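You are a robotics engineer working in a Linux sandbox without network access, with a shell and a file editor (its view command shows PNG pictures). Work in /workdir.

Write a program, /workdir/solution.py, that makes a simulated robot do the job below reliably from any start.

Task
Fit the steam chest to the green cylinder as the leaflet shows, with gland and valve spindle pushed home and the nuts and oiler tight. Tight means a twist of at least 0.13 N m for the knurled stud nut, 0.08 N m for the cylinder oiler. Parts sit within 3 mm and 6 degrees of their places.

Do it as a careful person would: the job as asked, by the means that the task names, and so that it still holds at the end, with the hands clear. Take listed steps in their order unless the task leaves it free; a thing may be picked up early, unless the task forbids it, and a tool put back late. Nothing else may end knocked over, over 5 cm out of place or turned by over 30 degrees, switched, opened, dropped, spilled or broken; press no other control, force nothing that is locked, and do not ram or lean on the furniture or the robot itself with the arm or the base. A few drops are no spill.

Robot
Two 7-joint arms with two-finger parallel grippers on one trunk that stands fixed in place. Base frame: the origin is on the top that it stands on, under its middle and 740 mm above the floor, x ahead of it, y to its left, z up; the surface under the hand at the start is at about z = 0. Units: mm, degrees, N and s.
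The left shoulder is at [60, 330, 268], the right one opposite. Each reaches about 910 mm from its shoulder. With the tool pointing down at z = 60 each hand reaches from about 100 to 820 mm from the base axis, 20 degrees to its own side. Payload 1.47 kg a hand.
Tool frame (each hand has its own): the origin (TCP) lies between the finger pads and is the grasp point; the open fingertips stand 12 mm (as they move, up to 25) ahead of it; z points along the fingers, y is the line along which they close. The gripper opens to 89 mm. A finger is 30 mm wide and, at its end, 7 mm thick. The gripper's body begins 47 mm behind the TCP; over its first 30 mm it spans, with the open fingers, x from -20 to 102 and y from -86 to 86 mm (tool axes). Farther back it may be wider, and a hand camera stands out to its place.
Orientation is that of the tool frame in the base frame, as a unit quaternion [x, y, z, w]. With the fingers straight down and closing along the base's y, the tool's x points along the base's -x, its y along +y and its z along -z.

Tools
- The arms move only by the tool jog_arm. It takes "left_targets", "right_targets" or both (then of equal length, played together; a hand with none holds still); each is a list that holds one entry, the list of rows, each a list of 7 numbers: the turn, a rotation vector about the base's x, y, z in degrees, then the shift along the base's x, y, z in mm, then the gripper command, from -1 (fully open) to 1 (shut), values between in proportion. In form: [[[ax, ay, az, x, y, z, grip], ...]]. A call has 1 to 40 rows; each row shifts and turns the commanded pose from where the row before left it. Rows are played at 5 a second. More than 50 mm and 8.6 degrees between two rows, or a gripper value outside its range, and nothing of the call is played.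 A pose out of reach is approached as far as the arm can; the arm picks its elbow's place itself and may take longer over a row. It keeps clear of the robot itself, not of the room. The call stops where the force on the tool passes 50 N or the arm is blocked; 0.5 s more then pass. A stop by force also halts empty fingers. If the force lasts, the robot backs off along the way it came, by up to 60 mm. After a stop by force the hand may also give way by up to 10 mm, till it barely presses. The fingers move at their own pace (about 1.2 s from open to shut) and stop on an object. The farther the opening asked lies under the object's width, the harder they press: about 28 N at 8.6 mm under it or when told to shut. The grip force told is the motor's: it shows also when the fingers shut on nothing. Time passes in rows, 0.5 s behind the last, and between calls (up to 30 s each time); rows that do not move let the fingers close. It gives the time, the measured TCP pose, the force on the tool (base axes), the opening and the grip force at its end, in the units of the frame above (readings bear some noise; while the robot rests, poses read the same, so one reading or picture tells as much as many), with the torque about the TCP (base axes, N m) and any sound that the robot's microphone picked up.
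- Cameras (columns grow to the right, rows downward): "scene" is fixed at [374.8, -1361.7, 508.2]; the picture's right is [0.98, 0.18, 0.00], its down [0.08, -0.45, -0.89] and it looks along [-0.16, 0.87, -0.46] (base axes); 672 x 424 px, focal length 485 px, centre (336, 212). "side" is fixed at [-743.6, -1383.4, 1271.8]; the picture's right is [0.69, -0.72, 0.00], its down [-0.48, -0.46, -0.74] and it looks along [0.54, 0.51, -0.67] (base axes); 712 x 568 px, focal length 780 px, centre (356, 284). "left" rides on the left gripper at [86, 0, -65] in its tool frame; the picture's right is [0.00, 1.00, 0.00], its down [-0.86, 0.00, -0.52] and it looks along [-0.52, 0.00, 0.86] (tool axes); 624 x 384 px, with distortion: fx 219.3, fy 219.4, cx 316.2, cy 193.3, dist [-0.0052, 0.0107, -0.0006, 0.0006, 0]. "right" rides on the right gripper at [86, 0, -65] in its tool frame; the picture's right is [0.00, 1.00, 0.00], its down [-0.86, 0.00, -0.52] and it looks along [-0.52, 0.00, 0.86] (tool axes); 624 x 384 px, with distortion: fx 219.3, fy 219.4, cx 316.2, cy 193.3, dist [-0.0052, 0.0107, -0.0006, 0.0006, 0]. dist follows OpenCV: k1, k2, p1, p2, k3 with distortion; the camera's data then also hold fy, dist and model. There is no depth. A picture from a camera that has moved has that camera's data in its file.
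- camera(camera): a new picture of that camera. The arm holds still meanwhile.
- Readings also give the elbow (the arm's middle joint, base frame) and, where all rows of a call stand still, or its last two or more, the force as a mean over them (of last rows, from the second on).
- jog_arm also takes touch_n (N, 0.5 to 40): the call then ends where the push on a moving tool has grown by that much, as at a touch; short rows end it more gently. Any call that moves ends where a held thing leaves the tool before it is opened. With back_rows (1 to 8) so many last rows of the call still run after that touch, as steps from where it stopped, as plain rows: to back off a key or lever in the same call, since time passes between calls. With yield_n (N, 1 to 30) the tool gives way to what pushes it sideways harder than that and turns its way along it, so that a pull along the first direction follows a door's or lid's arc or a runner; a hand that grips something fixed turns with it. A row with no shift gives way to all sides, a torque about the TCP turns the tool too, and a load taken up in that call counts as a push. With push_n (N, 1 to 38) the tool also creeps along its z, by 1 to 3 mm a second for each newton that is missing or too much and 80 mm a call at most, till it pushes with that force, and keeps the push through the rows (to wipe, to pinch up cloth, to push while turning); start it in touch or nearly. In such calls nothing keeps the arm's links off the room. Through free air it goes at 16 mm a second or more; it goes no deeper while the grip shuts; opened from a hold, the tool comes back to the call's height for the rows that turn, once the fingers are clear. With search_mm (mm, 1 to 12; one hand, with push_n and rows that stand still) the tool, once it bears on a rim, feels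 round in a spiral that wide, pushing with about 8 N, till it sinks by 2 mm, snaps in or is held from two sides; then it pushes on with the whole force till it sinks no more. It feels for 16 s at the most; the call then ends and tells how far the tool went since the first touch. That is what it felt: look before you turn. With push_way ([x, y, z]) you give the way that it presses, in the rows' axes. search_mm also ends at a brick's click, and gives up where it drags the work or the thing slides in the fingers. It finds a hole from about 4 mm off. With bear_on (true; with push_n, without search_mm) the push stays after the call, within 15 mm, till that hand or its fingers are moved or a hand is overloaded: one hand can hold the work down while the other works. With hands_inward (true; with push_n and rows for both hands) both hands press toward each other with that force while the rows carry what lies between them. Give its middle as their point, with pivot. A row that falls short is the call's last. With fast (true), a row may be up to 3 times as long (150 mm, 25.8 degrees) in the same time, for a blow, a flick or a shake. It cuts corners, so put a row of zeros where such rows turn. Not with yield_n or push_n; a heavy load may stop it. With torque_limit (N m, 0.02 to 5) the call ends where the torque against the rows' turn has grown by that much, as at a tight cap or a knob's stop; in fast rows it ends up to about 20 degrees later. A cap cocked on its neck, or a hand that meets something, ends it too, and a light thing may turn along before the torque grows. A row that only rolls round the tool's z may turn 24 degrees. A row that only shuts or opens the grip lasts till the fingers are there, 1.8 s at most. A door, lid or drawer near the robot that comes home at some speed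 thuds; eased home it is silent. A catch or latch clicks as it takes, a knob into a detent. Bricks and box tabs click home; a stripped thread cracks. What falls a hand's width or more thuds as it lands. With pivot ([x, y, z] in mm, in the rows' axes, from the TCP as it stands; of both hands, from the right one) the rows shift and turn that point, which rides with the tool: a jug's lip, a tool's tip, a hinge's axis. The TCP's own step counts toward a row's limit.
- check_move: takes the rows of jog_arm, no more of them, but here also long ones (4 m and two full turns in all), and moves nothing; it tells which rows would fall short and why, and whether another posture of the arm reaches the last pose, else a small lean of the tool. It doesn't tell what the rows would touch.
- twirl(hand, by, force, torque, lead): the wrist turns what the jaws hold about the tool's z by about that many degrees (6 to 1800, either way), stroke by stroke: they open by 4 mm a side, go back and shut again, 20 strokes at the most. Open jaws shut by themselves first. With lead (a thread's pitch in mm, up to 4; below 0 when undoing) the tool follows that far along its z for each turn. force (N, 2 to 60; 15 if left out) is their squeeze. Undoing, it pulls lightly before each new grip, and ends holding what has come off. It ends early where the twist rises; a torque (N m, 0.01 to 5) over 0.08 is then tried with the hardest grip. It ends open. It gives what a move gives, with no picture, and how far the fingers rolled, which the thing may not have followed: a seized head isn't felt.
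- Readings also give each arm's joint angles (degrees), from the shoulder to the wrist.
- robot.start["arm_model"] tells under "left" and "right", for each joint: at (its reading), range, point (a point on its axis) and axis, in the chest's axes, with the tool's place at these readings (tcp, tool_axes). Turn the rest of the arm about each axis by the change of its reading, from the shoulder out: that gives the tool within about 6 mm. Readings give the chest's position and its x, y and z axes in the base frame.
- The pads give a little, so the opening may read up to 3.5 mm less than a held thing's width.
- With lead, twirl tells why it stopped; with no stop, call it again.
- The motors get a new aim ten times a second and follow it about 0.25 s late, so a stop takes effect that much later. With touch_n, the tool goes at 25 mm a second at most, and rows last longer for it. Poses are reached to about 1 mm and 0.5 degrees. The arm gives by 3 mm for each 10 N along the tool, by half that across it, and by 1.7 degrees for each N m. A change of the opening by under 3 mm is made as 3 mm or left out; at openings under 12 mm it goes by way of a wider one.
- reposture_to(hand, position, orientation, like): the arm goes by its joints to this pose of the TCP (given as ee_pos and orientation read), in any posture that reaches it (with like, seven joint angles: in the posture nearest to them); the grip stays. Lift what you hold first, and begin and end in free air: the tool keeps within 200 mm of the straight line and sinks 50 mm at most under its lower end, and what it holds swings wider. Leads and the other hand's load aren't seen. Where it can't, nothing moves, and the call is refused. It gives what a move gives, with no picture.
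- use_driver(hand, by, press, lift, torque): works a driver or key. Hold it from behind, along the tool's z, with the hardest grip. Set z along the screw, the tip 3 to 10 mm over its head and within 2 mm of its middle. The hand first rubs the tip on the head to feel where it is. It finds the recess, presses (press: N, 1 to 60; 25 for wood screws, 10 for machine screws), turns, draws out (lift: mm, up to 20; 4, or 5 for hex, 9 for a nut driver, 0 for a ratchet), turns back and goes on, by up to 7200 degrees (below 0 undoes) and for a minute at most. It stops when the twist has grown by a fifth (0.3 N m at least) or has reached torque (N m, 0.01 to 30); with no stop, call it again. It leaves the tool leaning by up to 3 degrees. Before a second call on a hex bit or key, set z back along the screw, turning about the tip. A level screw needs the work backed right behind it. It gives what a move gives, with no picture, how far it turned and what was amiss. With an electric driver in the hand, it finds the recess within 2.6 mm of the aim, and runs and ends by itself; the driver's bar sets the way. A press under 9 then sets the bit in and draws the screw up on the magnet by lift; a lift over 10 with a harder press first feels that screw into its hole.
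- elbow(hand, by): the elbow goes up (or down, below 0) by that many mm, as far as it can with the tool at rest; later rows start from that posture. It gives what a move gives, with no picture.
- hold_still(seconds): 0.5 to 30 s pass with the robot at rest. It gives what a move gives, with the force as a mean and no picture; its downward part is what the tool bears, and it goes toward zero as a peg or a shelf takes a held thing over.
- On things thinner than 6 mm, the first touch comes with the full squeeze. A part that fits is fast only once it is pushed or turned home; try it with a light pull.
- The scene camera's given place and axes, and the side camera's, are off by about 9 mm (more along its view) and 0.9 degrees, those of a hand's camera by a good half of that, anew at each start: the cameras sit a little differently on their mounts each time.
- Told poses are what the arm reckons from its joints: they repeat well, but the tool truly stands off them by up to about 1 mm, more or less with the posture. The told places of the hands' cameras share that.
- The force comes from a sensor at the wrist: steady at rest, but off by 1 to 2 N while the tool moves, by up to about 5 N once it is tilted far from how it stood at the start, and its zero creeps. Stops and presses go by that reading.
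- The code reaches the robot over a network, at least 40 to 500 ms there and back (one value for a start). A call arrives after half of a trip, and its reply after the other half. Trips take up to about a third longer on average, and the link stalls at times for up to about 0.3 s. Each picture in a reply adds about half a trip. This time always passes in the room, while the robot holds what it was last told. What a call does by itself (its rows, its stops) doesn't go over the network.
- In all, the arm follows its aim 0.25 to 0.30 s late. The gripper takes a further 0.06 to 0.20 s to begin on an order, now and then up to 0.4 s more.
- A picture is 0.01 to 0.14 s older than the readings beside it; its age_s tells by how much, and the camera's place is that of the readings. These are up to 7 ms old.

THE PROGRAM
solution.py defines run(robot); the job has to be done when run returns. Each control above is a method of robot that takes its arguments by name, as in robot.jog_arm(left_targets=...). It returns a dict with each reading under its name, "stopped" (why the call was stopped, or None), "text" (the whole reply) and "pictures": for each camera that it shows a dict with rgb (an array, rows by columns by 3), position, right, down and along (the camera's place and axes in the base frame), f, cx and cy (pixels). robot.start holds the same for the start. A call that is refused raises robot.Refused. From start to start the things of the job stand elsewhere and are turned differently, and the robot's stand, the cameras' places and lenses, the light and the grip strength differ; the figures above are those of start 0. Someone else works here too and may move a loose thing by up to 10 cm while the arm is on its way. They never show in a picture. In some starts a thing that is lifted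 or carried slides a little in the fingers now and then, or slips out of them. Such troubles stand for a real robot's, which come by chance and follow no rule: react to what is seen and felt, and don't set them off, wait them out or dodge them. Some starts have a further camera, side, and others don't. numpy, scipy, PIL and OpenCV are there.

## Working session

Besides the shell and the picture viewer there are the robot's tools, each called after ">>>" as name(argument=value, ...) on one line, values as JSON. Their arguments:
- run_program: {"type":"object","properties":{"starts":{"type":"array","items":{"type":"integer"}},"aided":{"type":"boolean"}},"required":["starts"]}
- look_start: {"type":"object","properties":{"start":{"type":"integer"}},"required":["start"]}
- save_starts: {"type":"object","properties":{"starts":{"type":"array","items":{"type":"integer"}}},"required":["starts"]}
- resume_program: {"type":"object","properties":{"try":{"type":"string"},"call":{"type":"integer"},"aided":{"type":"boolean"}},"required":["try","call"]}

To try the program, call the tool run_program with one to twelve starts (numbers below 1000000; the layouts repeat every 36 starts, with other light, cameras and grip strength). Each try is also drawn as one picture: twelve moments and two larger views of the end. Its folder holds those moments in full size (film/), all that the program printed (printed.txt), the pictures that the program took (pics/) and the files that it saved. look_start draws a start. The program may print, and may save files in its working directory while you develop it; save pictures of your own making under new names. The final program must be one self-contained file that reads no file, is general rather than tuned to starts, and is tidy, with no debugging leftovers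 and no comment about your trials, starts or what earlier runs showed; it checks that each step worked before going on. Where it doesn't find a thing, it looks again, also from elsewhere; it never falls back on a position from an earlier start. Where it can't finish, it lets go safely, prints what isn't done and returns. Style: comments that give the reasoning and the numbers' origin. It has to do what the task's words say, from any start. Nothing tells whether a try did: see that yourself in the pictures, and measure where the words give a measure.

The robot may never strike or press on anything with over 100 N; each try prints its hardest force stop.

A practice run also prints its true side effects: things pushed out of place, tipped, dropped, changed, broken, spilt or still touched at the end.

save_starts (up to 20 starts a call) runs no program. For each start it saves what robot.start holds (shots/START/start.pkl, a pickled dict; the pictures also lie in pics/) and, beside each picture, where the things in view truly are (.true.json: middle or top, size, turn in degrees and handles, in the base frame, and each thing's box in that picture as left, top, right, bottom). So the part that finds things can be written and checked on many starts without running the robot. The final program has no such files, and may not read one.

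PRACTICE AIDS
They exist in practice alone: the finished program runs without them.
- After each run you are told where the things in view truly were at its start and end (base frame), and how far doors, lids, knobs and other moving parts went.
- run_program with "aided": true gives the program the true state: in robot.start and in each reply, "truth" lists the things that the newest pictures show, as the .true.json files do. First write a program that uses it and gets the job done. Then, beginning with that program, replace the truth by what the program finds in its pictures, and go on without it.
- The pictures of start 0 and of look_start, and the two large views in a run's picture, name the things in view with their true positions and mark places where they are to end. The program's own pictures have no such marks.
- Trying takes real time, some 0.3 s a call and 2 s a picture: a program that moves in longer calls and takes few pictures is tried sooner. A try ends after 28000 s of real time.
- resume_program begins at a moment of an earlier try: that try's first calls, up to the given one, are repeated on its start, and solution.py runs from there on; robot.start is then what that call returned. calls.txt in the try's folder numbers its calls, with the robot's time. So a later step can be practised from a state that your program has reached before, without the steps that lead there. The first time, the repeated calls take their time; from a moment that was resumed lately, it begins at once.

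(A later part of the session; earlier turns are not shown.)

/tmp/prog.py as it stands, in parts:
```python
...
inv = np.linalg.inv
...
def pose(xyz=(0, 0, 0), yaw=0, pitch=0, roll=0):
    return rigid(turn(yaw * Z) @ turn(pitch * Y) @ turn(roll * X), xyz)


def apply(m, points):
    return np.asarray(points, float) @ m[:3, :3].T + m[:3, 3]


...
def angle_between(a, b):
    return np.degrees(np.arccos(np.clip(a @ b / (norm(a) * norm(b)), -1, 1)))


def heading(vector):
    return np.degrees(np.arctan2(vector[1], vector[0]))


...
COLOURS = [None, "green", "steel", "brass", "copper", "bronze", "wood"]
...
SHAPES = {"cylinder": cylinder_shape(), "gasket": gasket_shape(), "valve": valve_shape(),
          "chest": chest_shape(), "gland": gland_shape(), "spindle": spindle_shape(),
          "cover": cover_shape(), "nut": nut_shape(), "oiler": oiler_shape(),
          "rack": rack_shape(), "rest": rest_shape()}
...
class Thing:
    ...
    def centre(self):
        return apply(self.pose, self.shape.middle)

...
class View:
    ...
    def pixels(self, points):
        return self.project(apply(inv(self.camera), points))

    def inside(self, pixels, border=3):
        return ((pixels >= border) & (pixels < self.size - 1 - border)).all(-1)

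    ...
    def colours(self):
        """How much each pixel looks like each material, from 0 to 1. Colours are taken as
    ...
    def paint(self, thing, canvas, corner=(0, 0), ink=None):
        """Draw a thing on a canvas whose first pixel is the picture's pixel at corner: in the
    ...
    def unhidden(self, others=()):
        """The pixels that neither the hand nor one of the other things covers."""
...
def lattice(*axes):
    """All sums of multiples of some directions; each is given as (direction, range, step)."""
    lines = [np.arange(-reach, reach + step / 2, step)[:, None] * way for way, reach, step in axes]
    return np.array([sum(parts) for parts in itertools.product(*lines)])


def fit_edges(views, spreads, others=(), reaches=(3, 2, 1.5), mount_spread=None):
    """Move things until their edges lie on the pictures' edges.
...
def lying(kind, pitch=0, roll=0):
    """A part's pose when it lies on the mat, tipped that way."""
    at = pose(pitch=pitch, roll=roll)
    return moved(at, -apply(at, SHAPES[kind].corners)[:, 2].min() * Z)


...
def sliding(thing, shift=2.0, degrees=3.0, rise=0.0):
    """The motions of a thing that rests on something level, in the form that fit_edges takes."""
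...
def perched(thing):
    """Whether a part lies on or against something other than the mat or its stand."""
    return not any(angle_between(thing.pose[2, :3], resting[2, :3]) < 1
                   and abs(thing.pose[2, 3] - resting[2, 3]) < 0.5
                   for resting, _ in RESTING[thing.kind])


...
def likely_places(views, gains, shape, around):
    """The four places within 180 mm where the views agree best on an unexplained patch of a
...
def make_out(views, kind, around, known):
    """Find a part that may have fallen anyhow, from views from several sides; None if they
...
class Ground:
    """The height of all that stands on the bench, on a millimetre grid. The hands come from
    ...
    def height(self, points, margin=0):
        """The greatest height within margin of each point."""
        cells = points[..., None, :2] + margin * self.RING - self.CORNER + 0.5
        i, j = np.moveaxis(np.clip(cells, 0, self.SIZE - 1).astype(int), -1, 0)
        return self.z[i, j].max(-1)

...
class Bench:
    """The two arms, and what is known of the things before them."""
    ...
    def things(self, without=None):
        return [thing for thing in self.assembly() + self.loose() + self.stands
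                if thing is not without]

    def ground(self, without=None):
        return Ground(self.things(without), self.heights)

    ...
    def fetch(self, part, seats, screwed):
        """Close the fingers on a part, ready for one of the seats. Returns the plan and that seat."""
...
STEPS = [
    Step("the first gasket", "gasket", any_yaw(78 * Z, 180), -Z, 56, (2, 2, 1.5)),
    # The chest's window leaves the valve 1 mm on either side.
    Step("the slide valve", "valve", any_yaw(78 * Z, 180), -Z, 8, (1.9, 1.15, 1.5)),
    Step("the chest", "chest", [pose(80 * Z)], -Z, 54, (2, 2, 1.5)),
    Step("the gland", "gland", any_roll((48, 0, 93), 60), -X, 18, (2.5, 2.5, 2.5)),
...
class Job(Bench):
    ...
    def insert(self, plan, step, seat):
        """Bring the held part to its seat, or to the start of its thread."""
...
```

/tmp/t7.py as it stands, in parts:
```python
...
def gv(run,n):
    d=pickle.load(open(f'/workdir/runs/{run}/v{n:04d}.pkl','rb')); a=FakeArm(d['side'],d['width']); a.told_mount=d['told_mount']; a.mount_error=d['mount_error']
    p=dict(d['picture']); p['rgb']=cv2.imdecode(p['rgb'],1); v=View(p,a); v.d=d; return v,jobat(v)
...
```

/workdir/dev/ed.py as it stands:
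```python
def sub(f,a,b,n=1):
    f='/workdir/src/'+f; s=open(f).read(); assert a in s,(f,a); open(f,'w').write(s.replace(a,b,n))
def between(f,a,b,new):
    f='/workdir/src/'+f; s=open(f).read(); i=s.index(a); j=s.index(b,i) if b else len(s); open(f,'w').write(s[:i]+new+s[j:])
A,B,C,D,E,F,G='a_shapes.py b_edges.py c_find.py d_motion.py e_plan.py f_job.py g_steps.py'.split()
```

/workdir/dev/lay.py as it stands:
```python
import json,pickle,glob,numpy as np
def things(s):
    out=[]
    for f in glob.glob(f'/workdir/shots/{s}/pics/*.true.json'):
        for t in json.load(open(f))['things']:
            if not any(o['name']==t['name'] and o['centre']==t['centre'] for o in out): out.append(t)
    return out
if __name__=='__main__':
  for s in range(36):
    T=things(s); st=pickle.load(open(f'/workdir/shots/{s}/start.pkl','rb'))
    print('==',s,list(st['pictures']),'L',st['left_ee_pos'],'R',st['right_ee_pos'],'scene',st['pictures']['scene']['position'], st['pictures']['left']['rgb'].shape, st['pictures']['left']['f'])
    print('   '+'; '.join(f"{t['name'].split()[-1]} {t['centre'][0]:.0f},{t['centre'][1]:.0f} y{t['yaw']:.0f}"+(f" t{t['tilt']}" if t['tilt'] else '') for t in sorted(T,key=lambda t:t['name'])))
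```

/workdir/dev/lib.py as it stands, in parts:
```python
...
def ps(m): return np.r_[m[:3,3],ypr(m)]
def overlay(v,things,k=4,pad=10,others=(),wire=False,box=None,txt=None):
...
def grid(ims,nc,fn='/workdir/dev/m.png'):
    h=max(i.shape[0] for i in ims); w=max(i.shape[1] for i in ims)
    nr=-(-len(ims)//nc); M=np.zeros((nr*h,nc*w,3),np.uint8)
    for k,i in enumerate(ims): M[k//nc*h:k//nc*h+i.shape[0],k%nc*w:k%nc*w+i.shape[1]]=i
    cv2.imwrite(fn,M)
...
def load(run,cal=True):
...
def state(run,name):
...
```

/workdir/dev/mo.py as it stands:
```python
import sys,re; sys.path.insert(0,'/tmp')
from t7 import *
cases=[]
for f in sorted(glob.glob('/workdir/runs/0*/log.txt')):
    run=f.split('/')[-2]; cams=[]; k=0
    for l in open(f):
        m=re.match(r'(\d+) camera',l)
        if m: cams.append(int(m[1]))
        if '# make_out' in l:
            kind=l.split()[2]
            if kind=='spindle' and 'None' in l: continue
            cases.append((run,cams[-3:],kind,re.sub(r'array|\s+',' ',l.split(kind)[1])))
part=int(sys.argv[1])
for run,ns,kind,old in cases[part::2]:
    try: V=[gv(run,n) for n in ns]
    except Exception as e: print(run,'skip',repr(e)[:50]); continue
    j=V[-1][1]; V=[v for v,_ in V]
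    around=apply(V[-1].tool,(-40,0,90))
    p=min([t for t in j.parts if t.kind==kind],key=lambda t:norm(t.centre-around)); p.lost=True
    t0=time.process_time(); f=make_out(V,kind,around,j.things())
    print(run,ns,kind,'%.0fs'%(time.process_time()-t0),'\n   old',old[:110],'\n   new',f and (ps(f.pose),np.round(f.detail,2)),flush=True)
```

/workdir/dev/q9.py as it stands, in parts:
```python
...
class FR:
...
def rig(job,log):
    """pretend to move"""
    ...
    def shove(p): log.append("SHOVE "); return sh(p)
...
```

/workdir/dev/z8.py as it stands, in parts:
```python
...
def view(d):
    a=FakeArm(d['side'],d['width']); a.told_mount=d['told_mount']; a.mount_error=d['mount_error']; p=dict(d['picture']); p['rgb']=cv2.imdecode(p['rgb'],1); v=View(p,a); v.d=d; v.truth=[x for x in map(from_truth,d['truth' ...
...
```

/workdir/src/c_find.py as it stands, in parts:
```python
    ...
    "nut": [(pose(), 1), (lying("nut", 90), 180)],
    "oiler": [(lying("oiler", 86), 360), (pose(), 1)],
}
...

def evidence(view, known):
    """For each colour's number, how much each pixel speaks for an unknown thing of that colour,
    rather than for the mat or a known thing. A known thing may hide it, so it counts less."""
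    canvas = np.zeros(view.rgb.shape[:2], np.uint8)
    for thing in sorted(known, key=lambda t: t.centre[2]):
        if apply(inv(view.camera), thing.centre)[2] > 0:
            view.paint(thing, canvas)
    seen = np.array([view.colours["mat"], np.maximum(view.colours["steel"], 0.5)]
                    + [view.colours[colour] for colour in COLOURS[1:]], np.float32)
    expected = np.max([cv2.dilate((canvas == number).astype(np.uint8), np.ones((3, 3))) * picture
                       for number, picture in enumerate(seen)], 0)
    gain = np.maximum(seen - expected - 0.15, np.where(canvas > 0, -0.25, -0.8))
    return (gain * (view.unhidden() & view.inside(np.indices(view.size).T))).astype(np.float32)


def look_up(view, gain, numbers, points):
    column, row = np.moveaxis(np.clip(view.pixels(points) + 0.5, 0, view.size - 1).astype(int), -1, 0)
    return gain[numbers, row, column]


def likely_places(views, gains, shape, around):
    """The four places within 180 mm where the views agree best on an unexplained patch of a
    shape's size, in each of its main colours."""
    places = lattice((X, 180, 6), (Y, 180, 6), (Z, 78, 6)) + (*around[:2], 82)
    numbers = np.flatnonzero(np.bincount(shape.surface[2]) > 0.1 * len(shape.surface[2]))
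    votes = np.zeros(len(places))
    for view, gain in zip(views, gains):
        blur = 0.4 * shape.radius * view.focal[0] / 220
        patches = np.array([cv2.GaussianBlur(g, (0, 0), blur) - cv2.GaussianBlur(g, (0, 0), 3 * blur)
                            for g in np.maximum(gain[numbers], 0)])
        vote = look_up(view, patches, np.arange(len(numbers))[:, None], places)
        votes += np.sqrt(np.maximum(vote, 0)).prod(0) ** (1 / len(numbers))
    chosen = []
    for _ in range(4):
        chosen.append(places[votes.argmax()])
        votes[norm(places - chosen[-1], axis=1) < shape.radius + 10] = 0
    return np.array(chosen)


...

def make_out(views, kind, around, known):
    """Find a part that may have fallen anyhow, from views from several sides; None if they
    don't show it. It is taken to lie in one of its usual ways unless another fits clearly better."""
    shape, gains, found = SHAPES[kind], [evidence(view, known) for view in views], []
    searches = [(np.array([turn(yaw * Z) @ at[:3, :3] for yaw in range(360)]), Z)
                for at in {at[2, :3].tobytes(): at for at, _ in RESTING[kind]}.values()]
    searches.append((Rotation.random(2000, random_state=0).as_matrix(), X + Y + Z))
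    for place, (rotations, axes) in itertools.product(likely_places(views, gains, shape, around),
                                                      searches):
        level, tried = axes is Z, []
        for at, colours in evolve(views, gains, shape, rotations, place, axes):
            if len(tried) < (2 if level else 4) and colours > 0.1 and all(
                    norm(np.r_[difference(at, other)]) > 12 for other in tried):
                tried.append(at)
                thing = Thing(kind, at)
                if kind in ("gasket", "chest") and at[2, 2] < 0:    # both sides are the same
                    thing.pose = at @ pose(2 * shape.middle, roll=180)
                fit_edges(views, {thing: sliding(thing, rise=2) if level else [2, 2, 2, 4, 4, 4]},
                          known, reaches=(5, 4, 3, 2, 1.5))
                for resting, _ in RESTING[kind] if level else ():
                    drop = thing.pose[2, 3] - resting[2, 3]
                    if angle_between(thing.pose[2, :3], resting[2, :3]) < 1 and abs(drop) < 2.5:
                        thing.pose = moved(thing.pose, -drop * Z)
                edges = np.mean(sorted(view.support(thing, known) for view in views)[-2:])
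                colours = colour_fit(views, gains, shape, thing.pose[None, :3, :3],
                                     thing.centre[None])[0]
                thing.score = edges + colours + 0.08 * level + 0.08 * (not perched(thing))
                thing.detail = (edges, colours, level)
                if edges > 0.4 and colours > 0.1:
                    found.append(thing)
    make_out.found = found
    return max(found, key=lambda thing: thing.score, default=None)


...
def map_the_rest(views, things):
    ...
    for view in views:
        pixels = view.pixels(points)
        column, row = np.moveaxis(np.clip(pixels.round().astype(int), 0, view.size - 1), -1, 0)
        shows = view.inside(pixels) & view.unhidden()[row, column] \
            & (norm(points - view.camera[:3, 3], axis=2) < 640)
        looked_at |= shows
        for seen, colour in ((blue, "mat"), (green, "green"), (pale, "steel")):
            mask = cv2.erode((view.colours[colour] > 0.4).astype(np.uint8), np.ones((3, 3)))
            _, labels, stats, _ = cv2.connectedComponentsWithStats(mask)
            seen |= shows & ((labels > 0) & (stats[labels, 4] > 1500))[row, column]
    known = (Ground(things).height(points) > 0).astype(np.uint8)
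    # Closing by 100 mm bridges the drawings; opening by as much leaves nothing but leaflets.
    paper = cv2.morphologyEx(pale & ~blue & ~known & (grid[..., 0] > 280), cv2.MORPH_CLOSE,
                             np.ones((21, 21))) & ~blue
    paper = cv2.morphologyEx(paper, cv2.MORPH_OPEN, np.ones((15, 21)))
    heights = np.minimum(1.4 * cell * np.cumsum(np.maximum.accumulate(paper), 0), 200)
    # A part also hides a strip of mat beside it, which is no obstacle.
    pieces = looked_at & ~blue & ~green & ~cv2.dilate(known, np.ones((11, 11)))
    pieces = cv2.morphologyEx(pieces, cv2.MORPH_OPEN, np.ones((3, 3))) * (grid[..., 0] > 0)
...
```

View /workdir/dev/m.png

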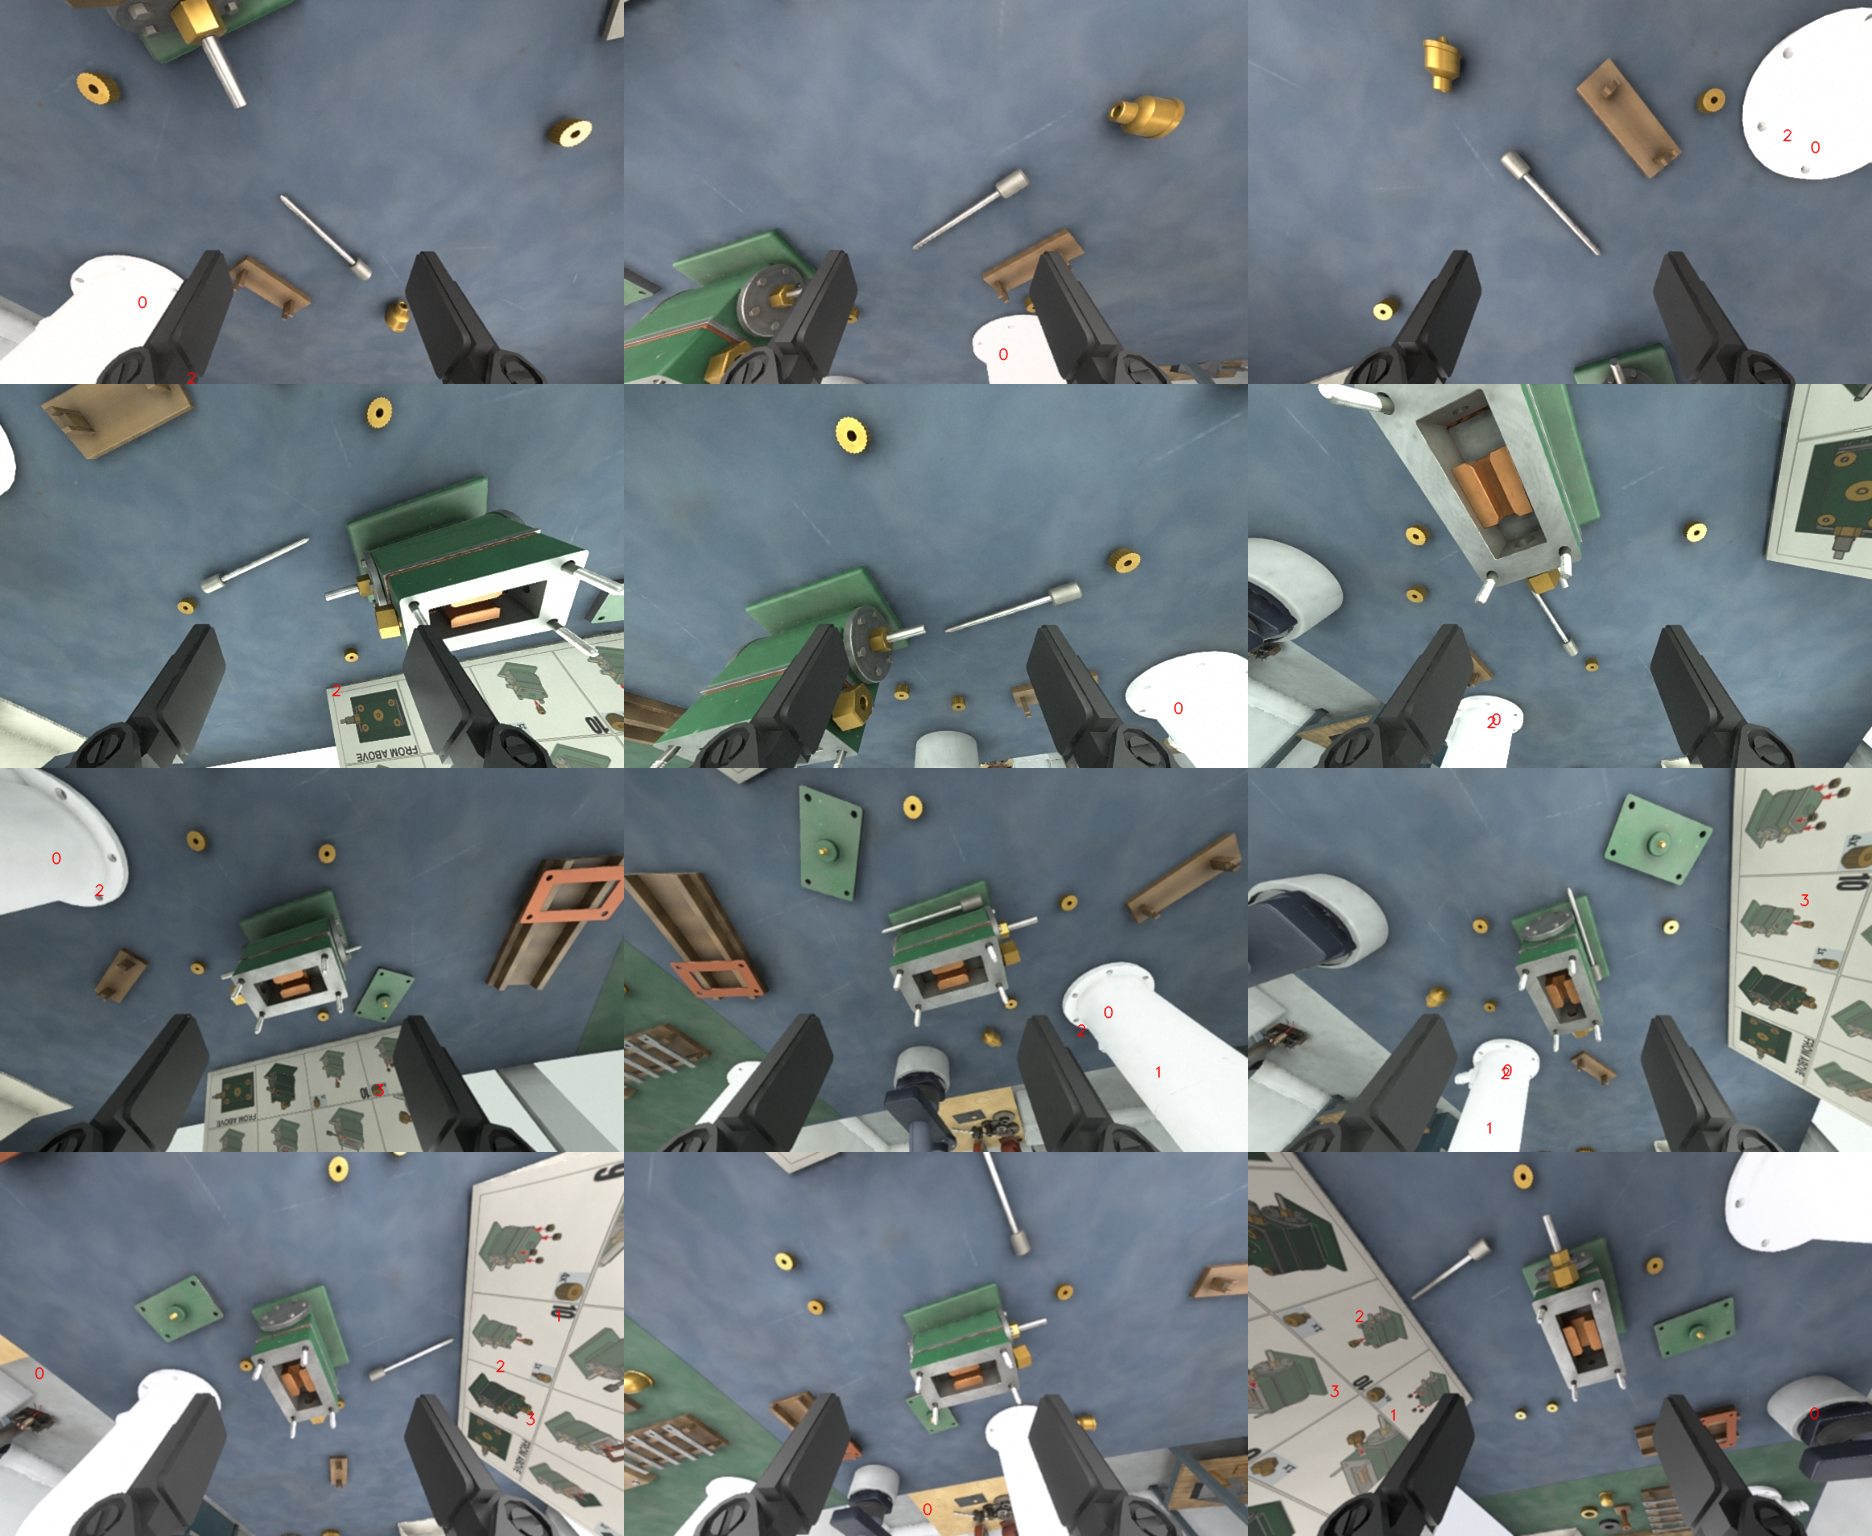

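```bash
cd /workdir/dev; python - <<'E'
from ed import *
between(C,'def evidence(','def look_up','''def large_patches(mask, area):
    """Those patches of a mask that cover more than so many pixels."""
    _, labels, stats, _ = cv2.connectedComponentsWithStats(mask.astype(np.uint8))
    return (labels > 0) & (stats[labels, 4] > area)


def evidence(view, kind, known):
    """For each colour's number, how much each pixel speaks for an unknown thing of that colour,
    rather than for the mat or a known thing. A known thing may hide it, so it counts less."""
    canvas = np.zeros(view.rgb.shape[:2], np.uint8)
    for thing in sorted(known, key=lambda t: t.centre[2]):
        if apply(inv(view.camera), thing.centre)[2] > 0:
            view.paint(thing, canvas)
    seen = np.array([view.colours["mat"], np.maximum(view.colours["steel"], 0.5)]
                    + [view.colours[colour] for colour in COLOURS[1:]], np.float32)
    expected = np.max([cv2.dilate((canvas == number).astype(np.uint8), np.ones((3, 3))) * picture
                       for number, picture in enumerate(seen)], 0)
    gain = np.maximum(seen - expected - 0.15, np.where(canvas > 0, -0.25, -0.8))
    if kind == "spindle":
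        # It has no colour to tell it from the robot or the leaflet, but they are much larger.
        pale = cv2.dilate(gain[COLOURS.index("steel") + 1] * (canvas == 0), np.ones((5, 5)))
        gain[:, large_patches(pale > 0.2, 3500)] = -0.25
    return (gain * (view.unhidden() & view.inside(np.indices(view.size).T))).astype(np.float32)


''')
sub(C,'[evidence(view, known) for view in views]','[evidence(view, kind, known) for view in views]')
sub(C,'''            _, labels, stats, _ = cv2.connectedComponentsWithStats(mask)
            seen |= shows & ((labels > 0) & (stats[labels, 4] > 1500))[row, column]
''','''            seen |= shows & large_patches(mask, 1500)[row, column]
''')
E
cat > /tmp/a4.py <<'E'
import sys; sys.path.insert(0,'/tmp')
from t7 import *
ims=[]
for run,ns in (('053_start11',(248,251,254)),('053_start16',(256,259,262)),('053_start21',(246,249,252)),('053_start22',(243,246,249)),('053_start11',(257,260,263)),('053_start16',(265,268,271)),('053_start21',(255,258,261)),('053_start21',(283,286,289)),('053_start21',(292,295,298)),('053_start21',(320,323,326)),('053_start22',(252,255,258))):
    V=[gv(run,n) for n in ns]; j=V[-1][1]; V=[v for v,_ in V]
    around=apply(V[-1].tool,(-40,0,90)); shape=SHAPES['spindle']
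    gains=[evidence(v,'spindle',j.things()) for v in V]
    pl=likely_places(V,gains,shape,around); t0=time.time(); f=make_out(V,'spindle',around,j.things())
    print(run,ns,pl.round().astype(int).tolist(),'\n    ',f and (ps(f.pose),f.centre,np.round(f.detail,2),perched(f)),'%.0fs'%(time.time()-t0),flush=True)
E
python /tmp/a4.py
```

```text
053_start11 (248, 251, 254) [[317, -362, 4], [293, -290, 4], [305, -122, 58], [335, -314, 64]] 
     (array([ 316.52, -358.39,    7.33,  -68.11,   -2.5 ,   -0.  ]), array([ 301.99, -322.23,    5.63]), array([0.63, 0.78, 1.  ]), False) 6s
053_start16 (256, 259, 262) [[194, -68, 160], [260, -188, 4], [290, -92, 124], [218, -80, 88]] 
     (array([ 261.59, -199.73,    7.33,  -84.5 ,   -2.5 ,    0.  ]), array([ 257.86, -160.95,    5.63]), array([0.44, 0.39, 1.  ]), False) 5s
053_start21 (246, 249, 252) [[275, -96, 10], [197, -78, 142], [251, -186, 88], [275, -180, 16]] 
     (array([ 276.48, -160.08,   14.02,  -91.77,    0.  ,    0.  ]), array([ 277.69, -121.1 ,   14.02]), array([0.79, 0.45, 1.  ]), True) 6s
053_start22 (243, 246, 249) [[399, -373, 10], [477, -367, 4], [393, -355, 82], [501, -91, 160]] 
     (array([ 390.55, -375.94,    7.93, -168.3 ,    0.  ,    0.  ]), array([ 428.74, -368.03,    7.93]), array([0.63, 0.65, 1.  ]), True) 7s
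053_start11 (257, 260, 263) [[305, -234, 160], [395, -192, 160], [287, -174, 118], [317, -360, 4]] 
     (array([ 316.73, -358.35,    7.33,  -68.09,   -2.5 ,    0.  ]), array([ 302.19, -322.2 ,    5.63]), array([0.72, 0.75, 1.  ]), False) 5s
053_start16 (265, 268, 271) [[164, -103, 136], [110, -151, 160], [260, -193, 4], [110, -127, 88]] 
     (array([ 262.52, -212.09,    7.07,  -84.73,    0.  ,    0.  ]), array([ 258.93, -173.26,    7.07]), array([0.55, 0.26, 1.  ]), True) 7s
053_start21 (255, 258, 261) [[222, -31, 154], [174, 59, 124], [360, -67, 160], [276, -139, 4]] 
     (array([ 277.7 , -159.65,   17.57,  -91.03,   -2.5 ,    0.  ]), array([ 278.4 , -120.69,   15.87]), array([0.62, 0.43, 1.  ]), True) 6s
053_start21 (283, 286, 289) [[162, 60, 160], [258, -186, 82], [66, -60, 94], [198, -6, 160]] 
     None 6s
053_start21 (292, 295, 298) [[246, -138, 154], [306, -24, 160], [282, 66, 160], [360, 66, 160]] 
     None 5s
053_start21 (320, 323, 326) [[73, 31, 154], [271, -101, 4], [127, -23, 160], [163, -107, 160]] 
     (array([ 269.61, -152.52,  -24.82,  -95.79,   21.03,    8.94]), array([ 273.28, -116.3 ,  -10.82]), array([0.92, 0.42, 0.  ]), True) 6s
053_start22 (252, 255, 258) [[451, -203, 160], [499, -251, 64], [271, -263, 148], [391, -377, 10]] 
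     None 4s
```

```bash
cd /workdir/dev; python - <<'E'
from ed import *
between(C,'def likely_places(','    numbers = np.flatnonzero','''def likely_places(views, gains, shape, around, ground):
    """The four places within 180 mm where the views agree best on an unexplained patch of a
    shape's size, in each of its main colours, and where there is something for it to lie on."""
    places = lattice((X, 180, 6), (Y, 180, 6), (Z, 78, 6)) + (*around[:2], 82)
    places = places[places[:, 2] < ground.height(places, 25) + min(shape.radius + 5, 50)]
''')
sub(C,'''    for place, (rotations, axes) in itertools.product(likely_places(views, gains, shape, around),
                                                      searches):
''','''    places = likely_places(views, gains, shape, around, Ground(known))
    for place, (rotations, axes) in itertools.product(places, searches):
''')
sub(C,'''                thing = Thing(kind, at)
                if kind in ("gasket", "chest") and at[2, 2] < 0:    # both sides are the same
                    thing.pose = at @ pose(2 * shape.middle, roll=180)
                fit_edges(views, {thing: sliding(thing, rise=2) if level else [2, 2, 2, 4, 4, 4]},
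                          known, reaches=(5, 4, 3, 2, 1.5))
''','''                thing = Thing(kind, plainest(kind, at))
                fit_edges(views, {thing: sliding(thing, rise=2) if level else [2, 2, 2, 4, 4, 4]},
                          known, reaches=(5, 4, 3, 2, 1.5))
                thing.pose = plainest(kind, thing.pose)
''')
sub(C,'''                if edges > 0.4 and colours > 0.1:
''','''                if edges > 0.4 and colours > 0.1 and apply(thing.pose, shape.corners)[:, 2].min() > -4:
''')
sub(C,'def make_out(','''def plainest(kind, at):
    """Of the poses in which a part looks the same, the one that is nearest to how it is laid out."""
    if kind in ("gasket", "chest", "nut") and at[2, 2] < -0.1:
        at = at @ pose(2 * SHAPES[kind].middle, roll=180)
    if kind in ("nut", "oiler") and at[2, 2] < 0.999:
        return pose(at[:3, 3], heading(at[:, 2]), angle_between(at[:3, 2], Z))
    if kind == "spindle":
        return pose(at[:3, 3], heading(at[:, 0]), angle_between(at[:3, 0], Z) - 90)
    return at


def make_out(''')
sub(C,'''    "oiler": [(lying("oiler", 86), 360), (pose(), 1)],''','''    "oiler": [(lying("oiler", 86), 360), (pose(), 1), (lying("oiler", 147), 360)],''')
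E
sed -i 's/pl=likely_places(V,gains,shape,around)/pl=likely_places(V,gains,shape,around,Ground(j.things()))/' /tmp/a4.py; python /tmp/a4.py > /tmp/o1.txt & sed -i "s/if kind=='spindle' and 'None' in l: continue/if kind=='spindle': continue/" mo.py; python mo.py 0 > /tmp/o2.txt; wait; cat /tmp/o1.txt; python - <<'E'
import re
L=open('/tmp/o2.txt').read().split('\n')
print(len(L)); print('\n'.join(re.sub(r'array|\s+',' ',l)[:130] for l in L))
E
```

```text
053_start11 (248, 251, 254) [[317, -362, 4], [293, -290, 4], [305, -122, 58], [443, -134, 46]] 
     (array([ 316.52, -358.39,    7.33,  -68.11,   -2.5 ,   -0.  ]), array([ 301.99, -322.23,    5.63]), array([0.63, 0.78, 1.  ]), False) 7s
053_start16 (256, 259, 262) [[260, -188, 4], [110, -38, 58], [266, -116, 22], [308, 88, 118]] 
     (array([ 260.35, -186.91,    7.33,  -84.44,   -2.5 ,   -0.  ]), array([ 256.58, -148.13,    5.63]), array([0.68, 0.71, 1.  ]), False) 7s
053_start21 (246, 249, 252) [[275, -96, 10], [197, -84, 142], [251, -186, 88], [275, -180, 16]] 
     (array([ 276.48, -160.08,   14.02,  -91.77,    0.  ,    0.  ]), array([ 277.69, -121.1 ,   14.02]), array([0.79, 0.45, 1.  ]), True) 6s
053_start22 (243, 246, 249) [[399, -373, 10], [477, -367, 4], [297, -331, 100], [501, -217, 46]] 
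     (array([ 390.55, -375.94,    7.93, -168.3 ,    0.  ,    0.  ]), array([ 428.74, -368.03,    7.93]), array([0.63, 0.65, 1.  ]), True) 6s
053_start11 (257, 260, 263) [[317, -360, 4], [275, -162, 118], [311, -120, 52], [293, -288, 4]] 
     (array([ 316.73, -358.35,    7.33,  -68.09,   -2.5 ,    0.  ]), array([ 302.19, -322.2 ,    5.63]), array([0.72, 0.75, 1.  ]), False) 6s
053_start16 (265, 268, 271) [[260, -193, 4], [266, -121, 22], [254, -43, 154], [110, -139, 76]] 
     (array([ 260.54, -187.18,    8.59,  -85.67,    0.  ,    0.  ]), array([ 257.6 , -148.29,    8.59]), array([0.71, 0.73, 1.  ]), True) 8s
053_start21 (255, 258, 261) [[240, -61, 154], [276, -139, 4], [246, -181, 94], [294, -127, 136]] 
     (array([ 277.7 , -159.65,   17.57,  -91.03,   -2.5 ,    0.  ]), array([ 278.4 , -120.69,   15.87]), array([0.62, 0.43, 1.  ]), True) 6s
053_start21 (283, 286, 289) [[258, -186, 82], [276, -156, 4], [66, -36, 46], [276, -78, 4]] 
     None 5s
053_start21 (292, 295, 298) [[246, -138, 154], [246, -186, 94], [276, -96, 22], [90, -270, 46]] 
     (array([ 277.4 , -159.8 ,   18.04,  -90.62,   -2.5 ,    0.  ]), array([ 277.83, -120.83,   16.34]), array([0.6 , 0.37, 1.  ]), True) 7s
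053_start21 (320, 323, 326) [[271, -101, 4], [289, -107, 76], [277, -173, 22], [193, -113, 154]] 
     (array([ 277.29, -160.01,   17.73,  -91.26,   -2.5 ,    0.  ]), array([ 278.15, -121.06,   16.03]), array([0.66, 0.45, 1.  ]), True) 7s
053_start22 (252, 255, 258) [[271, -263, 148], [391, -377, 10], [493, -305, 46], [463, -359, 4]] 
     (array([ 491.55, -356.49,    7.33,   11.23,   -2.5 ,    0.  ]), array([ 453.33, -364.08,    5.63]), array([0.47, 0.15, 1.  ]), False) 5s
130
045_start12 [507, 510, 513] gland 7s 
 old ( ([ 84.89, -548.36, 15.57, -179.79, -10.97, -149.89]), ([0.52, 0.57, 0. ]), True) 
 new ( ([ 85.09, -548.45, 15.64, 179.6 , -11.36, 153.01]),  ([0.53, 0.57, 0. ]))
045_start13 [113, 116, 119] chest 5s 
 old ( ([245.57, 37.57, 0. , 173.42, 0. , 0. ]), ([1. , 0.64, 1. ]), False) 
 new ( ([245.57, 37.57, 0. , 173.42, 0. , 0. ]),  ([1. , 0.67, 1. ]))
045_start13 [957, 960, 963] nut 6s 
 old ( ([ 447.68, -370.74, 0. , 142.25, 0. , 0. ]), ([0.99, 0.81, 1. ]), False) 
 new ( ([ 447.68, -370.74, 0. , 161.02, 0. , 0. ]),  ([0.99, 0.81, 1. ]))
045_start15 [141, 144, 147] chest 7s 
 old ( ([ 327.47, -417.48, 11.72, -92.51, -13.66, -0.01]), ([1. , 0.61, 0. ]), True) 
 new ( ([ 327.43, -417.47, 11.68, 87.49, 13.63, 0.11]),  ([1. , 0.63, 0. ]))
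045_start15 [174, 177, 180] chest 7s 
 old ( ([ 327.71, -418.13, 11.61, 87.45, 13.49, 0.12]), ([1. , 0.6, 0. ]), True) 
 new ( ([ 327.71, -418.13, 11.61, 87.45, 13.48, 0.11]),  ([1. , 0.61, 0. ]))
045_start5 [91, 94, 97] valve 10s 
 old ( ([255.6 , 184.64, 0. , -77.77, 0. , 0. ]), ([0.98, 0.69, 1. ]), False) 
 new ( ([255.58, 184.62, 0. , -77.73, 0. , 0. ]),  ([0.98, 0.7 , 1. ]))
045_start5 [354, 357, 360] gland 7s 
 old ( ([278.39, -12.69, 9.96, -47.52, 0. , 0. ]), ([0.75, 0.72, 1. ]), False) 
 new ( ([278.39, -12.69, 9.96, -47.51, 0. , 0. ]),  ([0.75, 0.72, 1. ]))
048_start2 [65, 68, 72] chest 6s 
 old ( ([ 138.72, -110.01, 0. , 159.78, 0. , 0. ]), ([1. , 0.56, 1. ]), False) 
 new ( ([ 138.72, -110.01, 0. , 159.78, 0. , 0. ]),  ([1. , 0.57, 1. ]))
048_start23 [53, 85, 90] nut 7s 
 old ( ([ 107.76, -252.3 , 0. , -168.54, 0. , 0. ]), ([1. , 0.71, 1. ]), False) 
 new ( ([ 107.2 , -252.11, 0. , -60.85, 0. , 0. ]),  ([1. , 0.75, 1. ]))
050_start3 [235, 238, 241] gland 7s 
 old ( ([ 303.49, -438.22, 96.87, -168.36, 41.69, 127.77]), ([0.45, 0.49, 0. ]), True) 
 new ( ([ 300.16, -437.29, 85.86, -146.57, -73.25, -165.51]),  ([0.54, 0.5 , 0. ]))
051_start10 [110, 113, 116] valve 7s 
 old ( ([418.75, 9.8 , 8.68, 155.86, 4.87, 30.76]), ([0.51, 0.32, 0. ]), True) 
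 new ( ([424.38, 26.5 , 0. , 169.22, 0. , 0. ]),  ([0.96, 0.46, 1. ]))
051_start10 [182, 185, 188] chest 5s 
 old ( ([ 268.24, -141.73, 70.06, -27.19, -36.82, -15.23]), ([0.84, 0.34, 0. ]), True) 
 new ( ([ 268.18, -141.75, 69.99, 152.8 , 36.81, 15.29]),  ([0.84, 0.4 , 0. ]))
051_start10 [283, 286, 289] gland 7s 
 old ( ([ 293.43, -165.68, 96.46, 11.85, -51.32, 56.91]), ([0.81, 0.63, 0. ]), True) 
 new ( ([ 293.14, -164.71, 96.78, 4.73, -49.42, 66.83]),  ([0.83, 0.65, 0. ]))
051_start10 [317, 320, 323] gland 8s 
 old ( ([ 292.77, -165.99, 90.29, 15.26, -54.38, 170.82]), ([0.79, 0.48, 0. ]), True) 
 new ( ([ 292.73, -166.09, 90.32, 16.22, -54.03, 171.75]),  ([0.78, 0.5 , 0. ]))
051_start19 [68, 71, 74] gasket 7s 
 old ( ([299.21, 30.34, 23.88, 115.47, -8.88, -11.96]), ([0.93, 0.84, 0. ]), True) 
 new ( ([299.21, 30.35, 23.89, 115.46, -8.88, -11.92]),  ([0.93, 0.84, 0. ]))
051_start19 [155, 158, 161] valve 11s 
 old ( ([514.13, 208.49, 0. , 112.42, 0. , 0. ]), ([0.96, 0.65, 1. ]), False) 
 new ( ([514.13, 208.49, 0. , 112.39, 0. , 0. ]),  ([0.96, 0.66, 1. ]))
051_start27 [71, 74, 77] gasket 6s 
 old ( ([ 350.28, 41.8 , 4.77, -113.77, 3.82, -1.76]), ([1. , 1.09, 0. ]), True) 
 new ( ([ 350.28, 41.8 , 4.77, -113.77, 3.82, -1.76]),  ([1. , 1.09, 0. ]))
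051_start27 [137, 140, 143] valve 11s 
 old ( ([361.28, 22.44, 14. , -85.79, 0. , 90. ]), ([0.89, 0.6 , 1. ]), False) 
 new ( ([361.28, 22.43, 14. , -85.86, 0. , 90. ]),  ([0.9, 0.6, 1. ]))
051_start27 [202, 205, 208] chest 7s 
 old ( ([ 312.91, 10.83, 0. , -171.47, 0. , 0. ]), ([1. , 0.71, 1. ]), False) 
 new ( ([ 312.91, 10.83, 0. , -171.47, 0. , 0. ]),  ([1. , 0.73, 1. ]))
051_start27 [289, 292, 295] gland 8s 
 old ( ([ 295.02, -160.86, 105.88, -34.97, 27.92, 131.51]), ([0.67, 0.7 , 0. ]), True) 
 new ( ([ 295.06, -160.83, 105.89, -35.35, 28.13, 12.07]),  ([0.67, 0.69, 0. ]))
051_start27 [313, 316, 319] gland 8s 
 old ( ([ 295.09, -161.25, 105.66, -35.34, 29.2 , -171. ]), ([0.63, 0.7 , 0. ]), True) 
 new ( ([ 295.03, -161.35, 105.63, -34.34, 28.75, -170.2 ]),  ([0.64, 0.71, 0. ]))
051_start4 [68, 71, 74] gasket 7s 
 old ( ([279.16, -71.74, 0. , -30.98, 0. , 0. ]), ([0.98, 0.87, 1. ]), False) 
 new ( ([279.16, -71.74, 0. , -30.98, 0. , 0. ]),  ([0.98, 0.87, 1. ]))
051_start4 [125, 128, 131] valve 12s 
 old ( ([ 411.23, -217.61, 14. , -32.86, 0. , 90. ]), ([0.85, 0.57, 1. ]), False) 
 new ( ([ 411.22, -217.6 , 14. , -32.83, -0. , 90. ]),  ([0.85, 0.57, 1. ]))
051_start4 [208, 211, 214] chest 8s 
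 old None 
 new ( ([348.77, -95.92, 5.58, 148.78, -0.01, 11.12]),  ([0.99, 0.51, 0. ]))
051_start4 [267, 270, 273] chest 8s 
 old None 
 new ( ([349.63, -94.06, 5.25, 149.5 , 0.04, 10.67]),  ([1. , 0.53, 0. ]))
052_start10 [32, 35, 38] gland 8s 
 old ( ([ 297.34, -163.87, 87.67, -2.66, 0. , 0. ]), ([0.73, 0.53, 1. ]), True) 
 new ( ([ 297.32, -163.87, 87.71, -2.59, 0. , 0. ]),  ([0.73, 0.53, 1. ]))
053_start11 [194, 197, 200] gland 7s 
 old ( ([ 426.36, -191.85, 9.96, -124.5 , 0. , 0. ]), ([0.79, 0.71, 1. ]), False) 
 new ( ([ 426.36, -191.85, 9.96, -124.45, 0. , 0. ]),  ([0.79, 0.71, 1. ]))
053_start11 [342, 345, 348] gasket 6s 
 old ( ([266.88, 31.4 , 0. , -93.85, 0. , 0. ]), ([0.93, 1.16, 1. ]), False) 
 new ( ([266.88, 31.4 , 0. , -93.86, 0. , 0. ]),  ([0.93, 1.16, 1. ]))
053_start11 [431, 434, 437] cover 12s 
 old ( ([ 381.65, -305.95, 0. , -90.53, 0. , 0. ]), ([1. , 0.9, 1. ]), False) 
 new ( ([ 381.65, -305.95, 0. , -90.53, 0. , 0. ]),  ([1. , 0.9, 1. ]))
053_start11 [514, 517, 520] nut 9s 
 old ( ([ 385.12, -293.94, 0. , 128.85, 0. , 0. ]), ([0.99, 0.8 , 1. ]), False) 
 new ( ([ 385.12, -293.94, 0. , -79.24, 0. , 0. ]),  ([0.99, 0.79, 1. ]))
053_start11 [575, 578, 581] nut 8s 
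 old ( ([ 442.77, -178.89, -2.91, -17.97, 0. , 0. ]), ([0.91, 0.72, 1. ]), True) 
 new ( ([ 442.77, -178.89, -2.91, -19.16, 0. , 0. ]),  ([0.9 , 0.72, 1. ]))
053_start11 [644, 647, 650] oiler 7s 
 old ( ([ 332.83, -199.5 , 34. , 70.7 , -28.62, 161.62]), ([0.89, 0.59, 0. ]), True) 
 new ( ([ 333.09, -199.62, 33.37, -142.24, 33. , -180. ]),  ([0.87, 0.56, 1. ]))
053_start11 [695, 698, 701] oiler 6s 
 old ( ([ 326.55, -195.71, 33.43, 77.45, 31.32, -169.69]), ([0.81, 0.65, 0. ]), True) 
 new ( ([ 326.29, -195.47, 33.37, 60.05, 33. , 180. ]),  ([0.81, 0.65, 1. ]))
053_start11 [746, 749, 752] oiler 7s 
 old ( ([ 453.28, -169.4 , 32.91, -104.74, -26.44, 158.21]), ([0.88, 0.75, 0. ]), True) 
 new ( ([ 453.25, -169.62, 33.37, 32.27, 33. , 180. ]),  ([0.86, 0.74, 1. ]))
053_start16 [172, 175, 178] gland 7s 
 old ( ([311.3 , -96.91, 9.96, 156.03, 0. , 0. ]), ([0.64, 0.64, 1. ]), False) 
 new ( ([311.57, -96.55, 9.96, 160.46, 0. , 0. ]),  ([0.65, 0.63, 1. ]))
053_start16 [347, 350, 353] gasket 7s 
 old ( ([ 313.95, 266.7 , 0. , -126.45, 0. , 0. ]), ([1. , 1.28, 1. ]), False) 
 new ( ([ 313.95, 266.7 , 0. , -126.45, 0. , 0. ]),  ([1. , 1.28, 1. ]))
053_start16 [430, 433, 436] cover 13s 
 old ( ([411.74, 121.22, 28.69, 13.83, -0.02, -89.95]), ([0.92, 0.53, 0. ]), True) 
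 new ( ([409.83, 128.95, 28.76, 13.78, -0.03, 90.18]),  ([0.89, 0.54, 0. ]))
053_start16 [509, 512, 515] cover 12s 
 old ( ([371.62, 225.37, 24.52, 17.39, 20. , 180. ]), ([0.81, 0.93, 1. ]), False) 
 new ( ([371.62, 225.37, 24.52, 17.39, 20. , 180. ]),  ([0.81, 0.93, 1. ]))
053_start21 [161, 164, 167] gland 6s 
 old ( ([ 0.76, -68.71, 9.96, -56.93, 0. , 0. ]), ([0.58, 0.56, 1. ]), False) 
 new ( ([ 0.64, -68.43, 9.96, -58.32, 0. , 0. ]),  ([0.64, 0.56, 1. ]))
053_start22 [160, 163, 166] gland 6s 
 old ( ([ 368.07, -313.46, 9.96, 66.63, 0. , 0. ]), ([0.59, 0.74, 1. ]), False) 
 new ( ([ 368.06, -313.49, 9.96, 66.75, 0. , 0. ]),  ([0.58, 0.73, 1. ]))
053_start22 [331, 334, 337] gasket 6s 
 old ( ([ 243.53, -103.48, 0. , 95.42, 0. , 0. ]), ([1. , 1.24, 1. ]), False) 
 new ( ([ 243.53, -103.48, 0. , 95.42, 0. , 0. ]),  ([1. , 1.24, 1. ]))
053_start22 [452, 455, 460] nut 6s 
 old ( ([ 199.59, -298.19, 0. , -69.29, 0. , 0. ]), ([0.99, 0.43, 1. ]), False) 
 new ( ([ 199.59, -298.19, 0. , -30.47, 0. , 0. ]),  ([0.99, 0.42, 1. ]))
053_start22 [502, 505, 508] nut 6s 
 old ( ([ 199.96, -297.24, 0. , 176.52, 0. , 0. ]), ([1. , 0.51, 1. ]), False) 
 new ( ([ 199.96, -297.24, 0. , 175.29, 0. , 0. ]),  ([1. , 0.51, 1. ]))
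```

```bash
cd /workdir/dev; cat > /tmp/a5.py <<'E'
import sys; sys.path.insert(0,'/tmp')
from t7 import *
import q9
def tryit(run,st,kind,at,step):
    job=state(run,st); log=[]
    for a in job.arms: a.parked=True; a.opening=89; a.reply=pickle.load(open('/workdir/shots/0/start.pkl','rb'))
    q9.rig(job,log); q9.Bench.shove.__globals__['note']=lambda *a:log.append(str(a[2:]))
    p=[t for t in job.parts if t.kind==kind][0]; p.pose=at; p.lost=False; p.stand=None; t0=time.time()
    try: job.fetch(p,STEPS[step].seats,STEPS[step].twist>0)
    except Setback as e: log.append('FAIL')
    print(run,kind,''.join(log)[:400],'%.0fs'%(time.time()-t0),flush=True)
if __name__=='__main__':
    tryit('053_start21','s05','spindle',pose((277.4,-159.8,17.7),-91,-2.5),4)
    tryit('053_start11','s08','oiler',pose((333,-199.6,33.37),37.8,147),11)
    tryit('053_start11','s08','oiler',pose((333,-260,33.37),-120,147),11)
    tryit('053_start16','s07','cover',pose((371.6,225.4,24.52),17.4,20,180),6)
E
python /tmp/a5.py
cat > /tmp/a6.py <<'E'
import sys; sys.path.insert(0,'/tmp')
from t7 import *
ims=[]
for n in (430,433,436):
    v,j=gv('053_start16',n)
    for at in (pose((411.74,121.22,28.69),13.83,0,-90),pose((409.83,128.95,28.76),13.78,0,90)):
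        ims.append(overlay(v,[Thing('cover',at)],k=3,pad=25,others=j.things()))
grid(ims,2)
E
python /tmp/a6.py
```

```text
053_start21 spindle SHOVE r0/0 SHOVE FAIL 27s
053_start11 oiler SHOVE (array([ 345.33, -162.2 ,   31.  ,  120.  ,   20.  ,    0.  ]), array([-0., -1.,  0.]))r10/-51 r30/-56 r0/0  5s
053_start11 oiler r10/-51 r30/-56 r0/0  3s
053_start16 cover l-20/50 l-55/15 l20/-50 l-55/15 l20/-50 l-55/15 FAIL 12s
```

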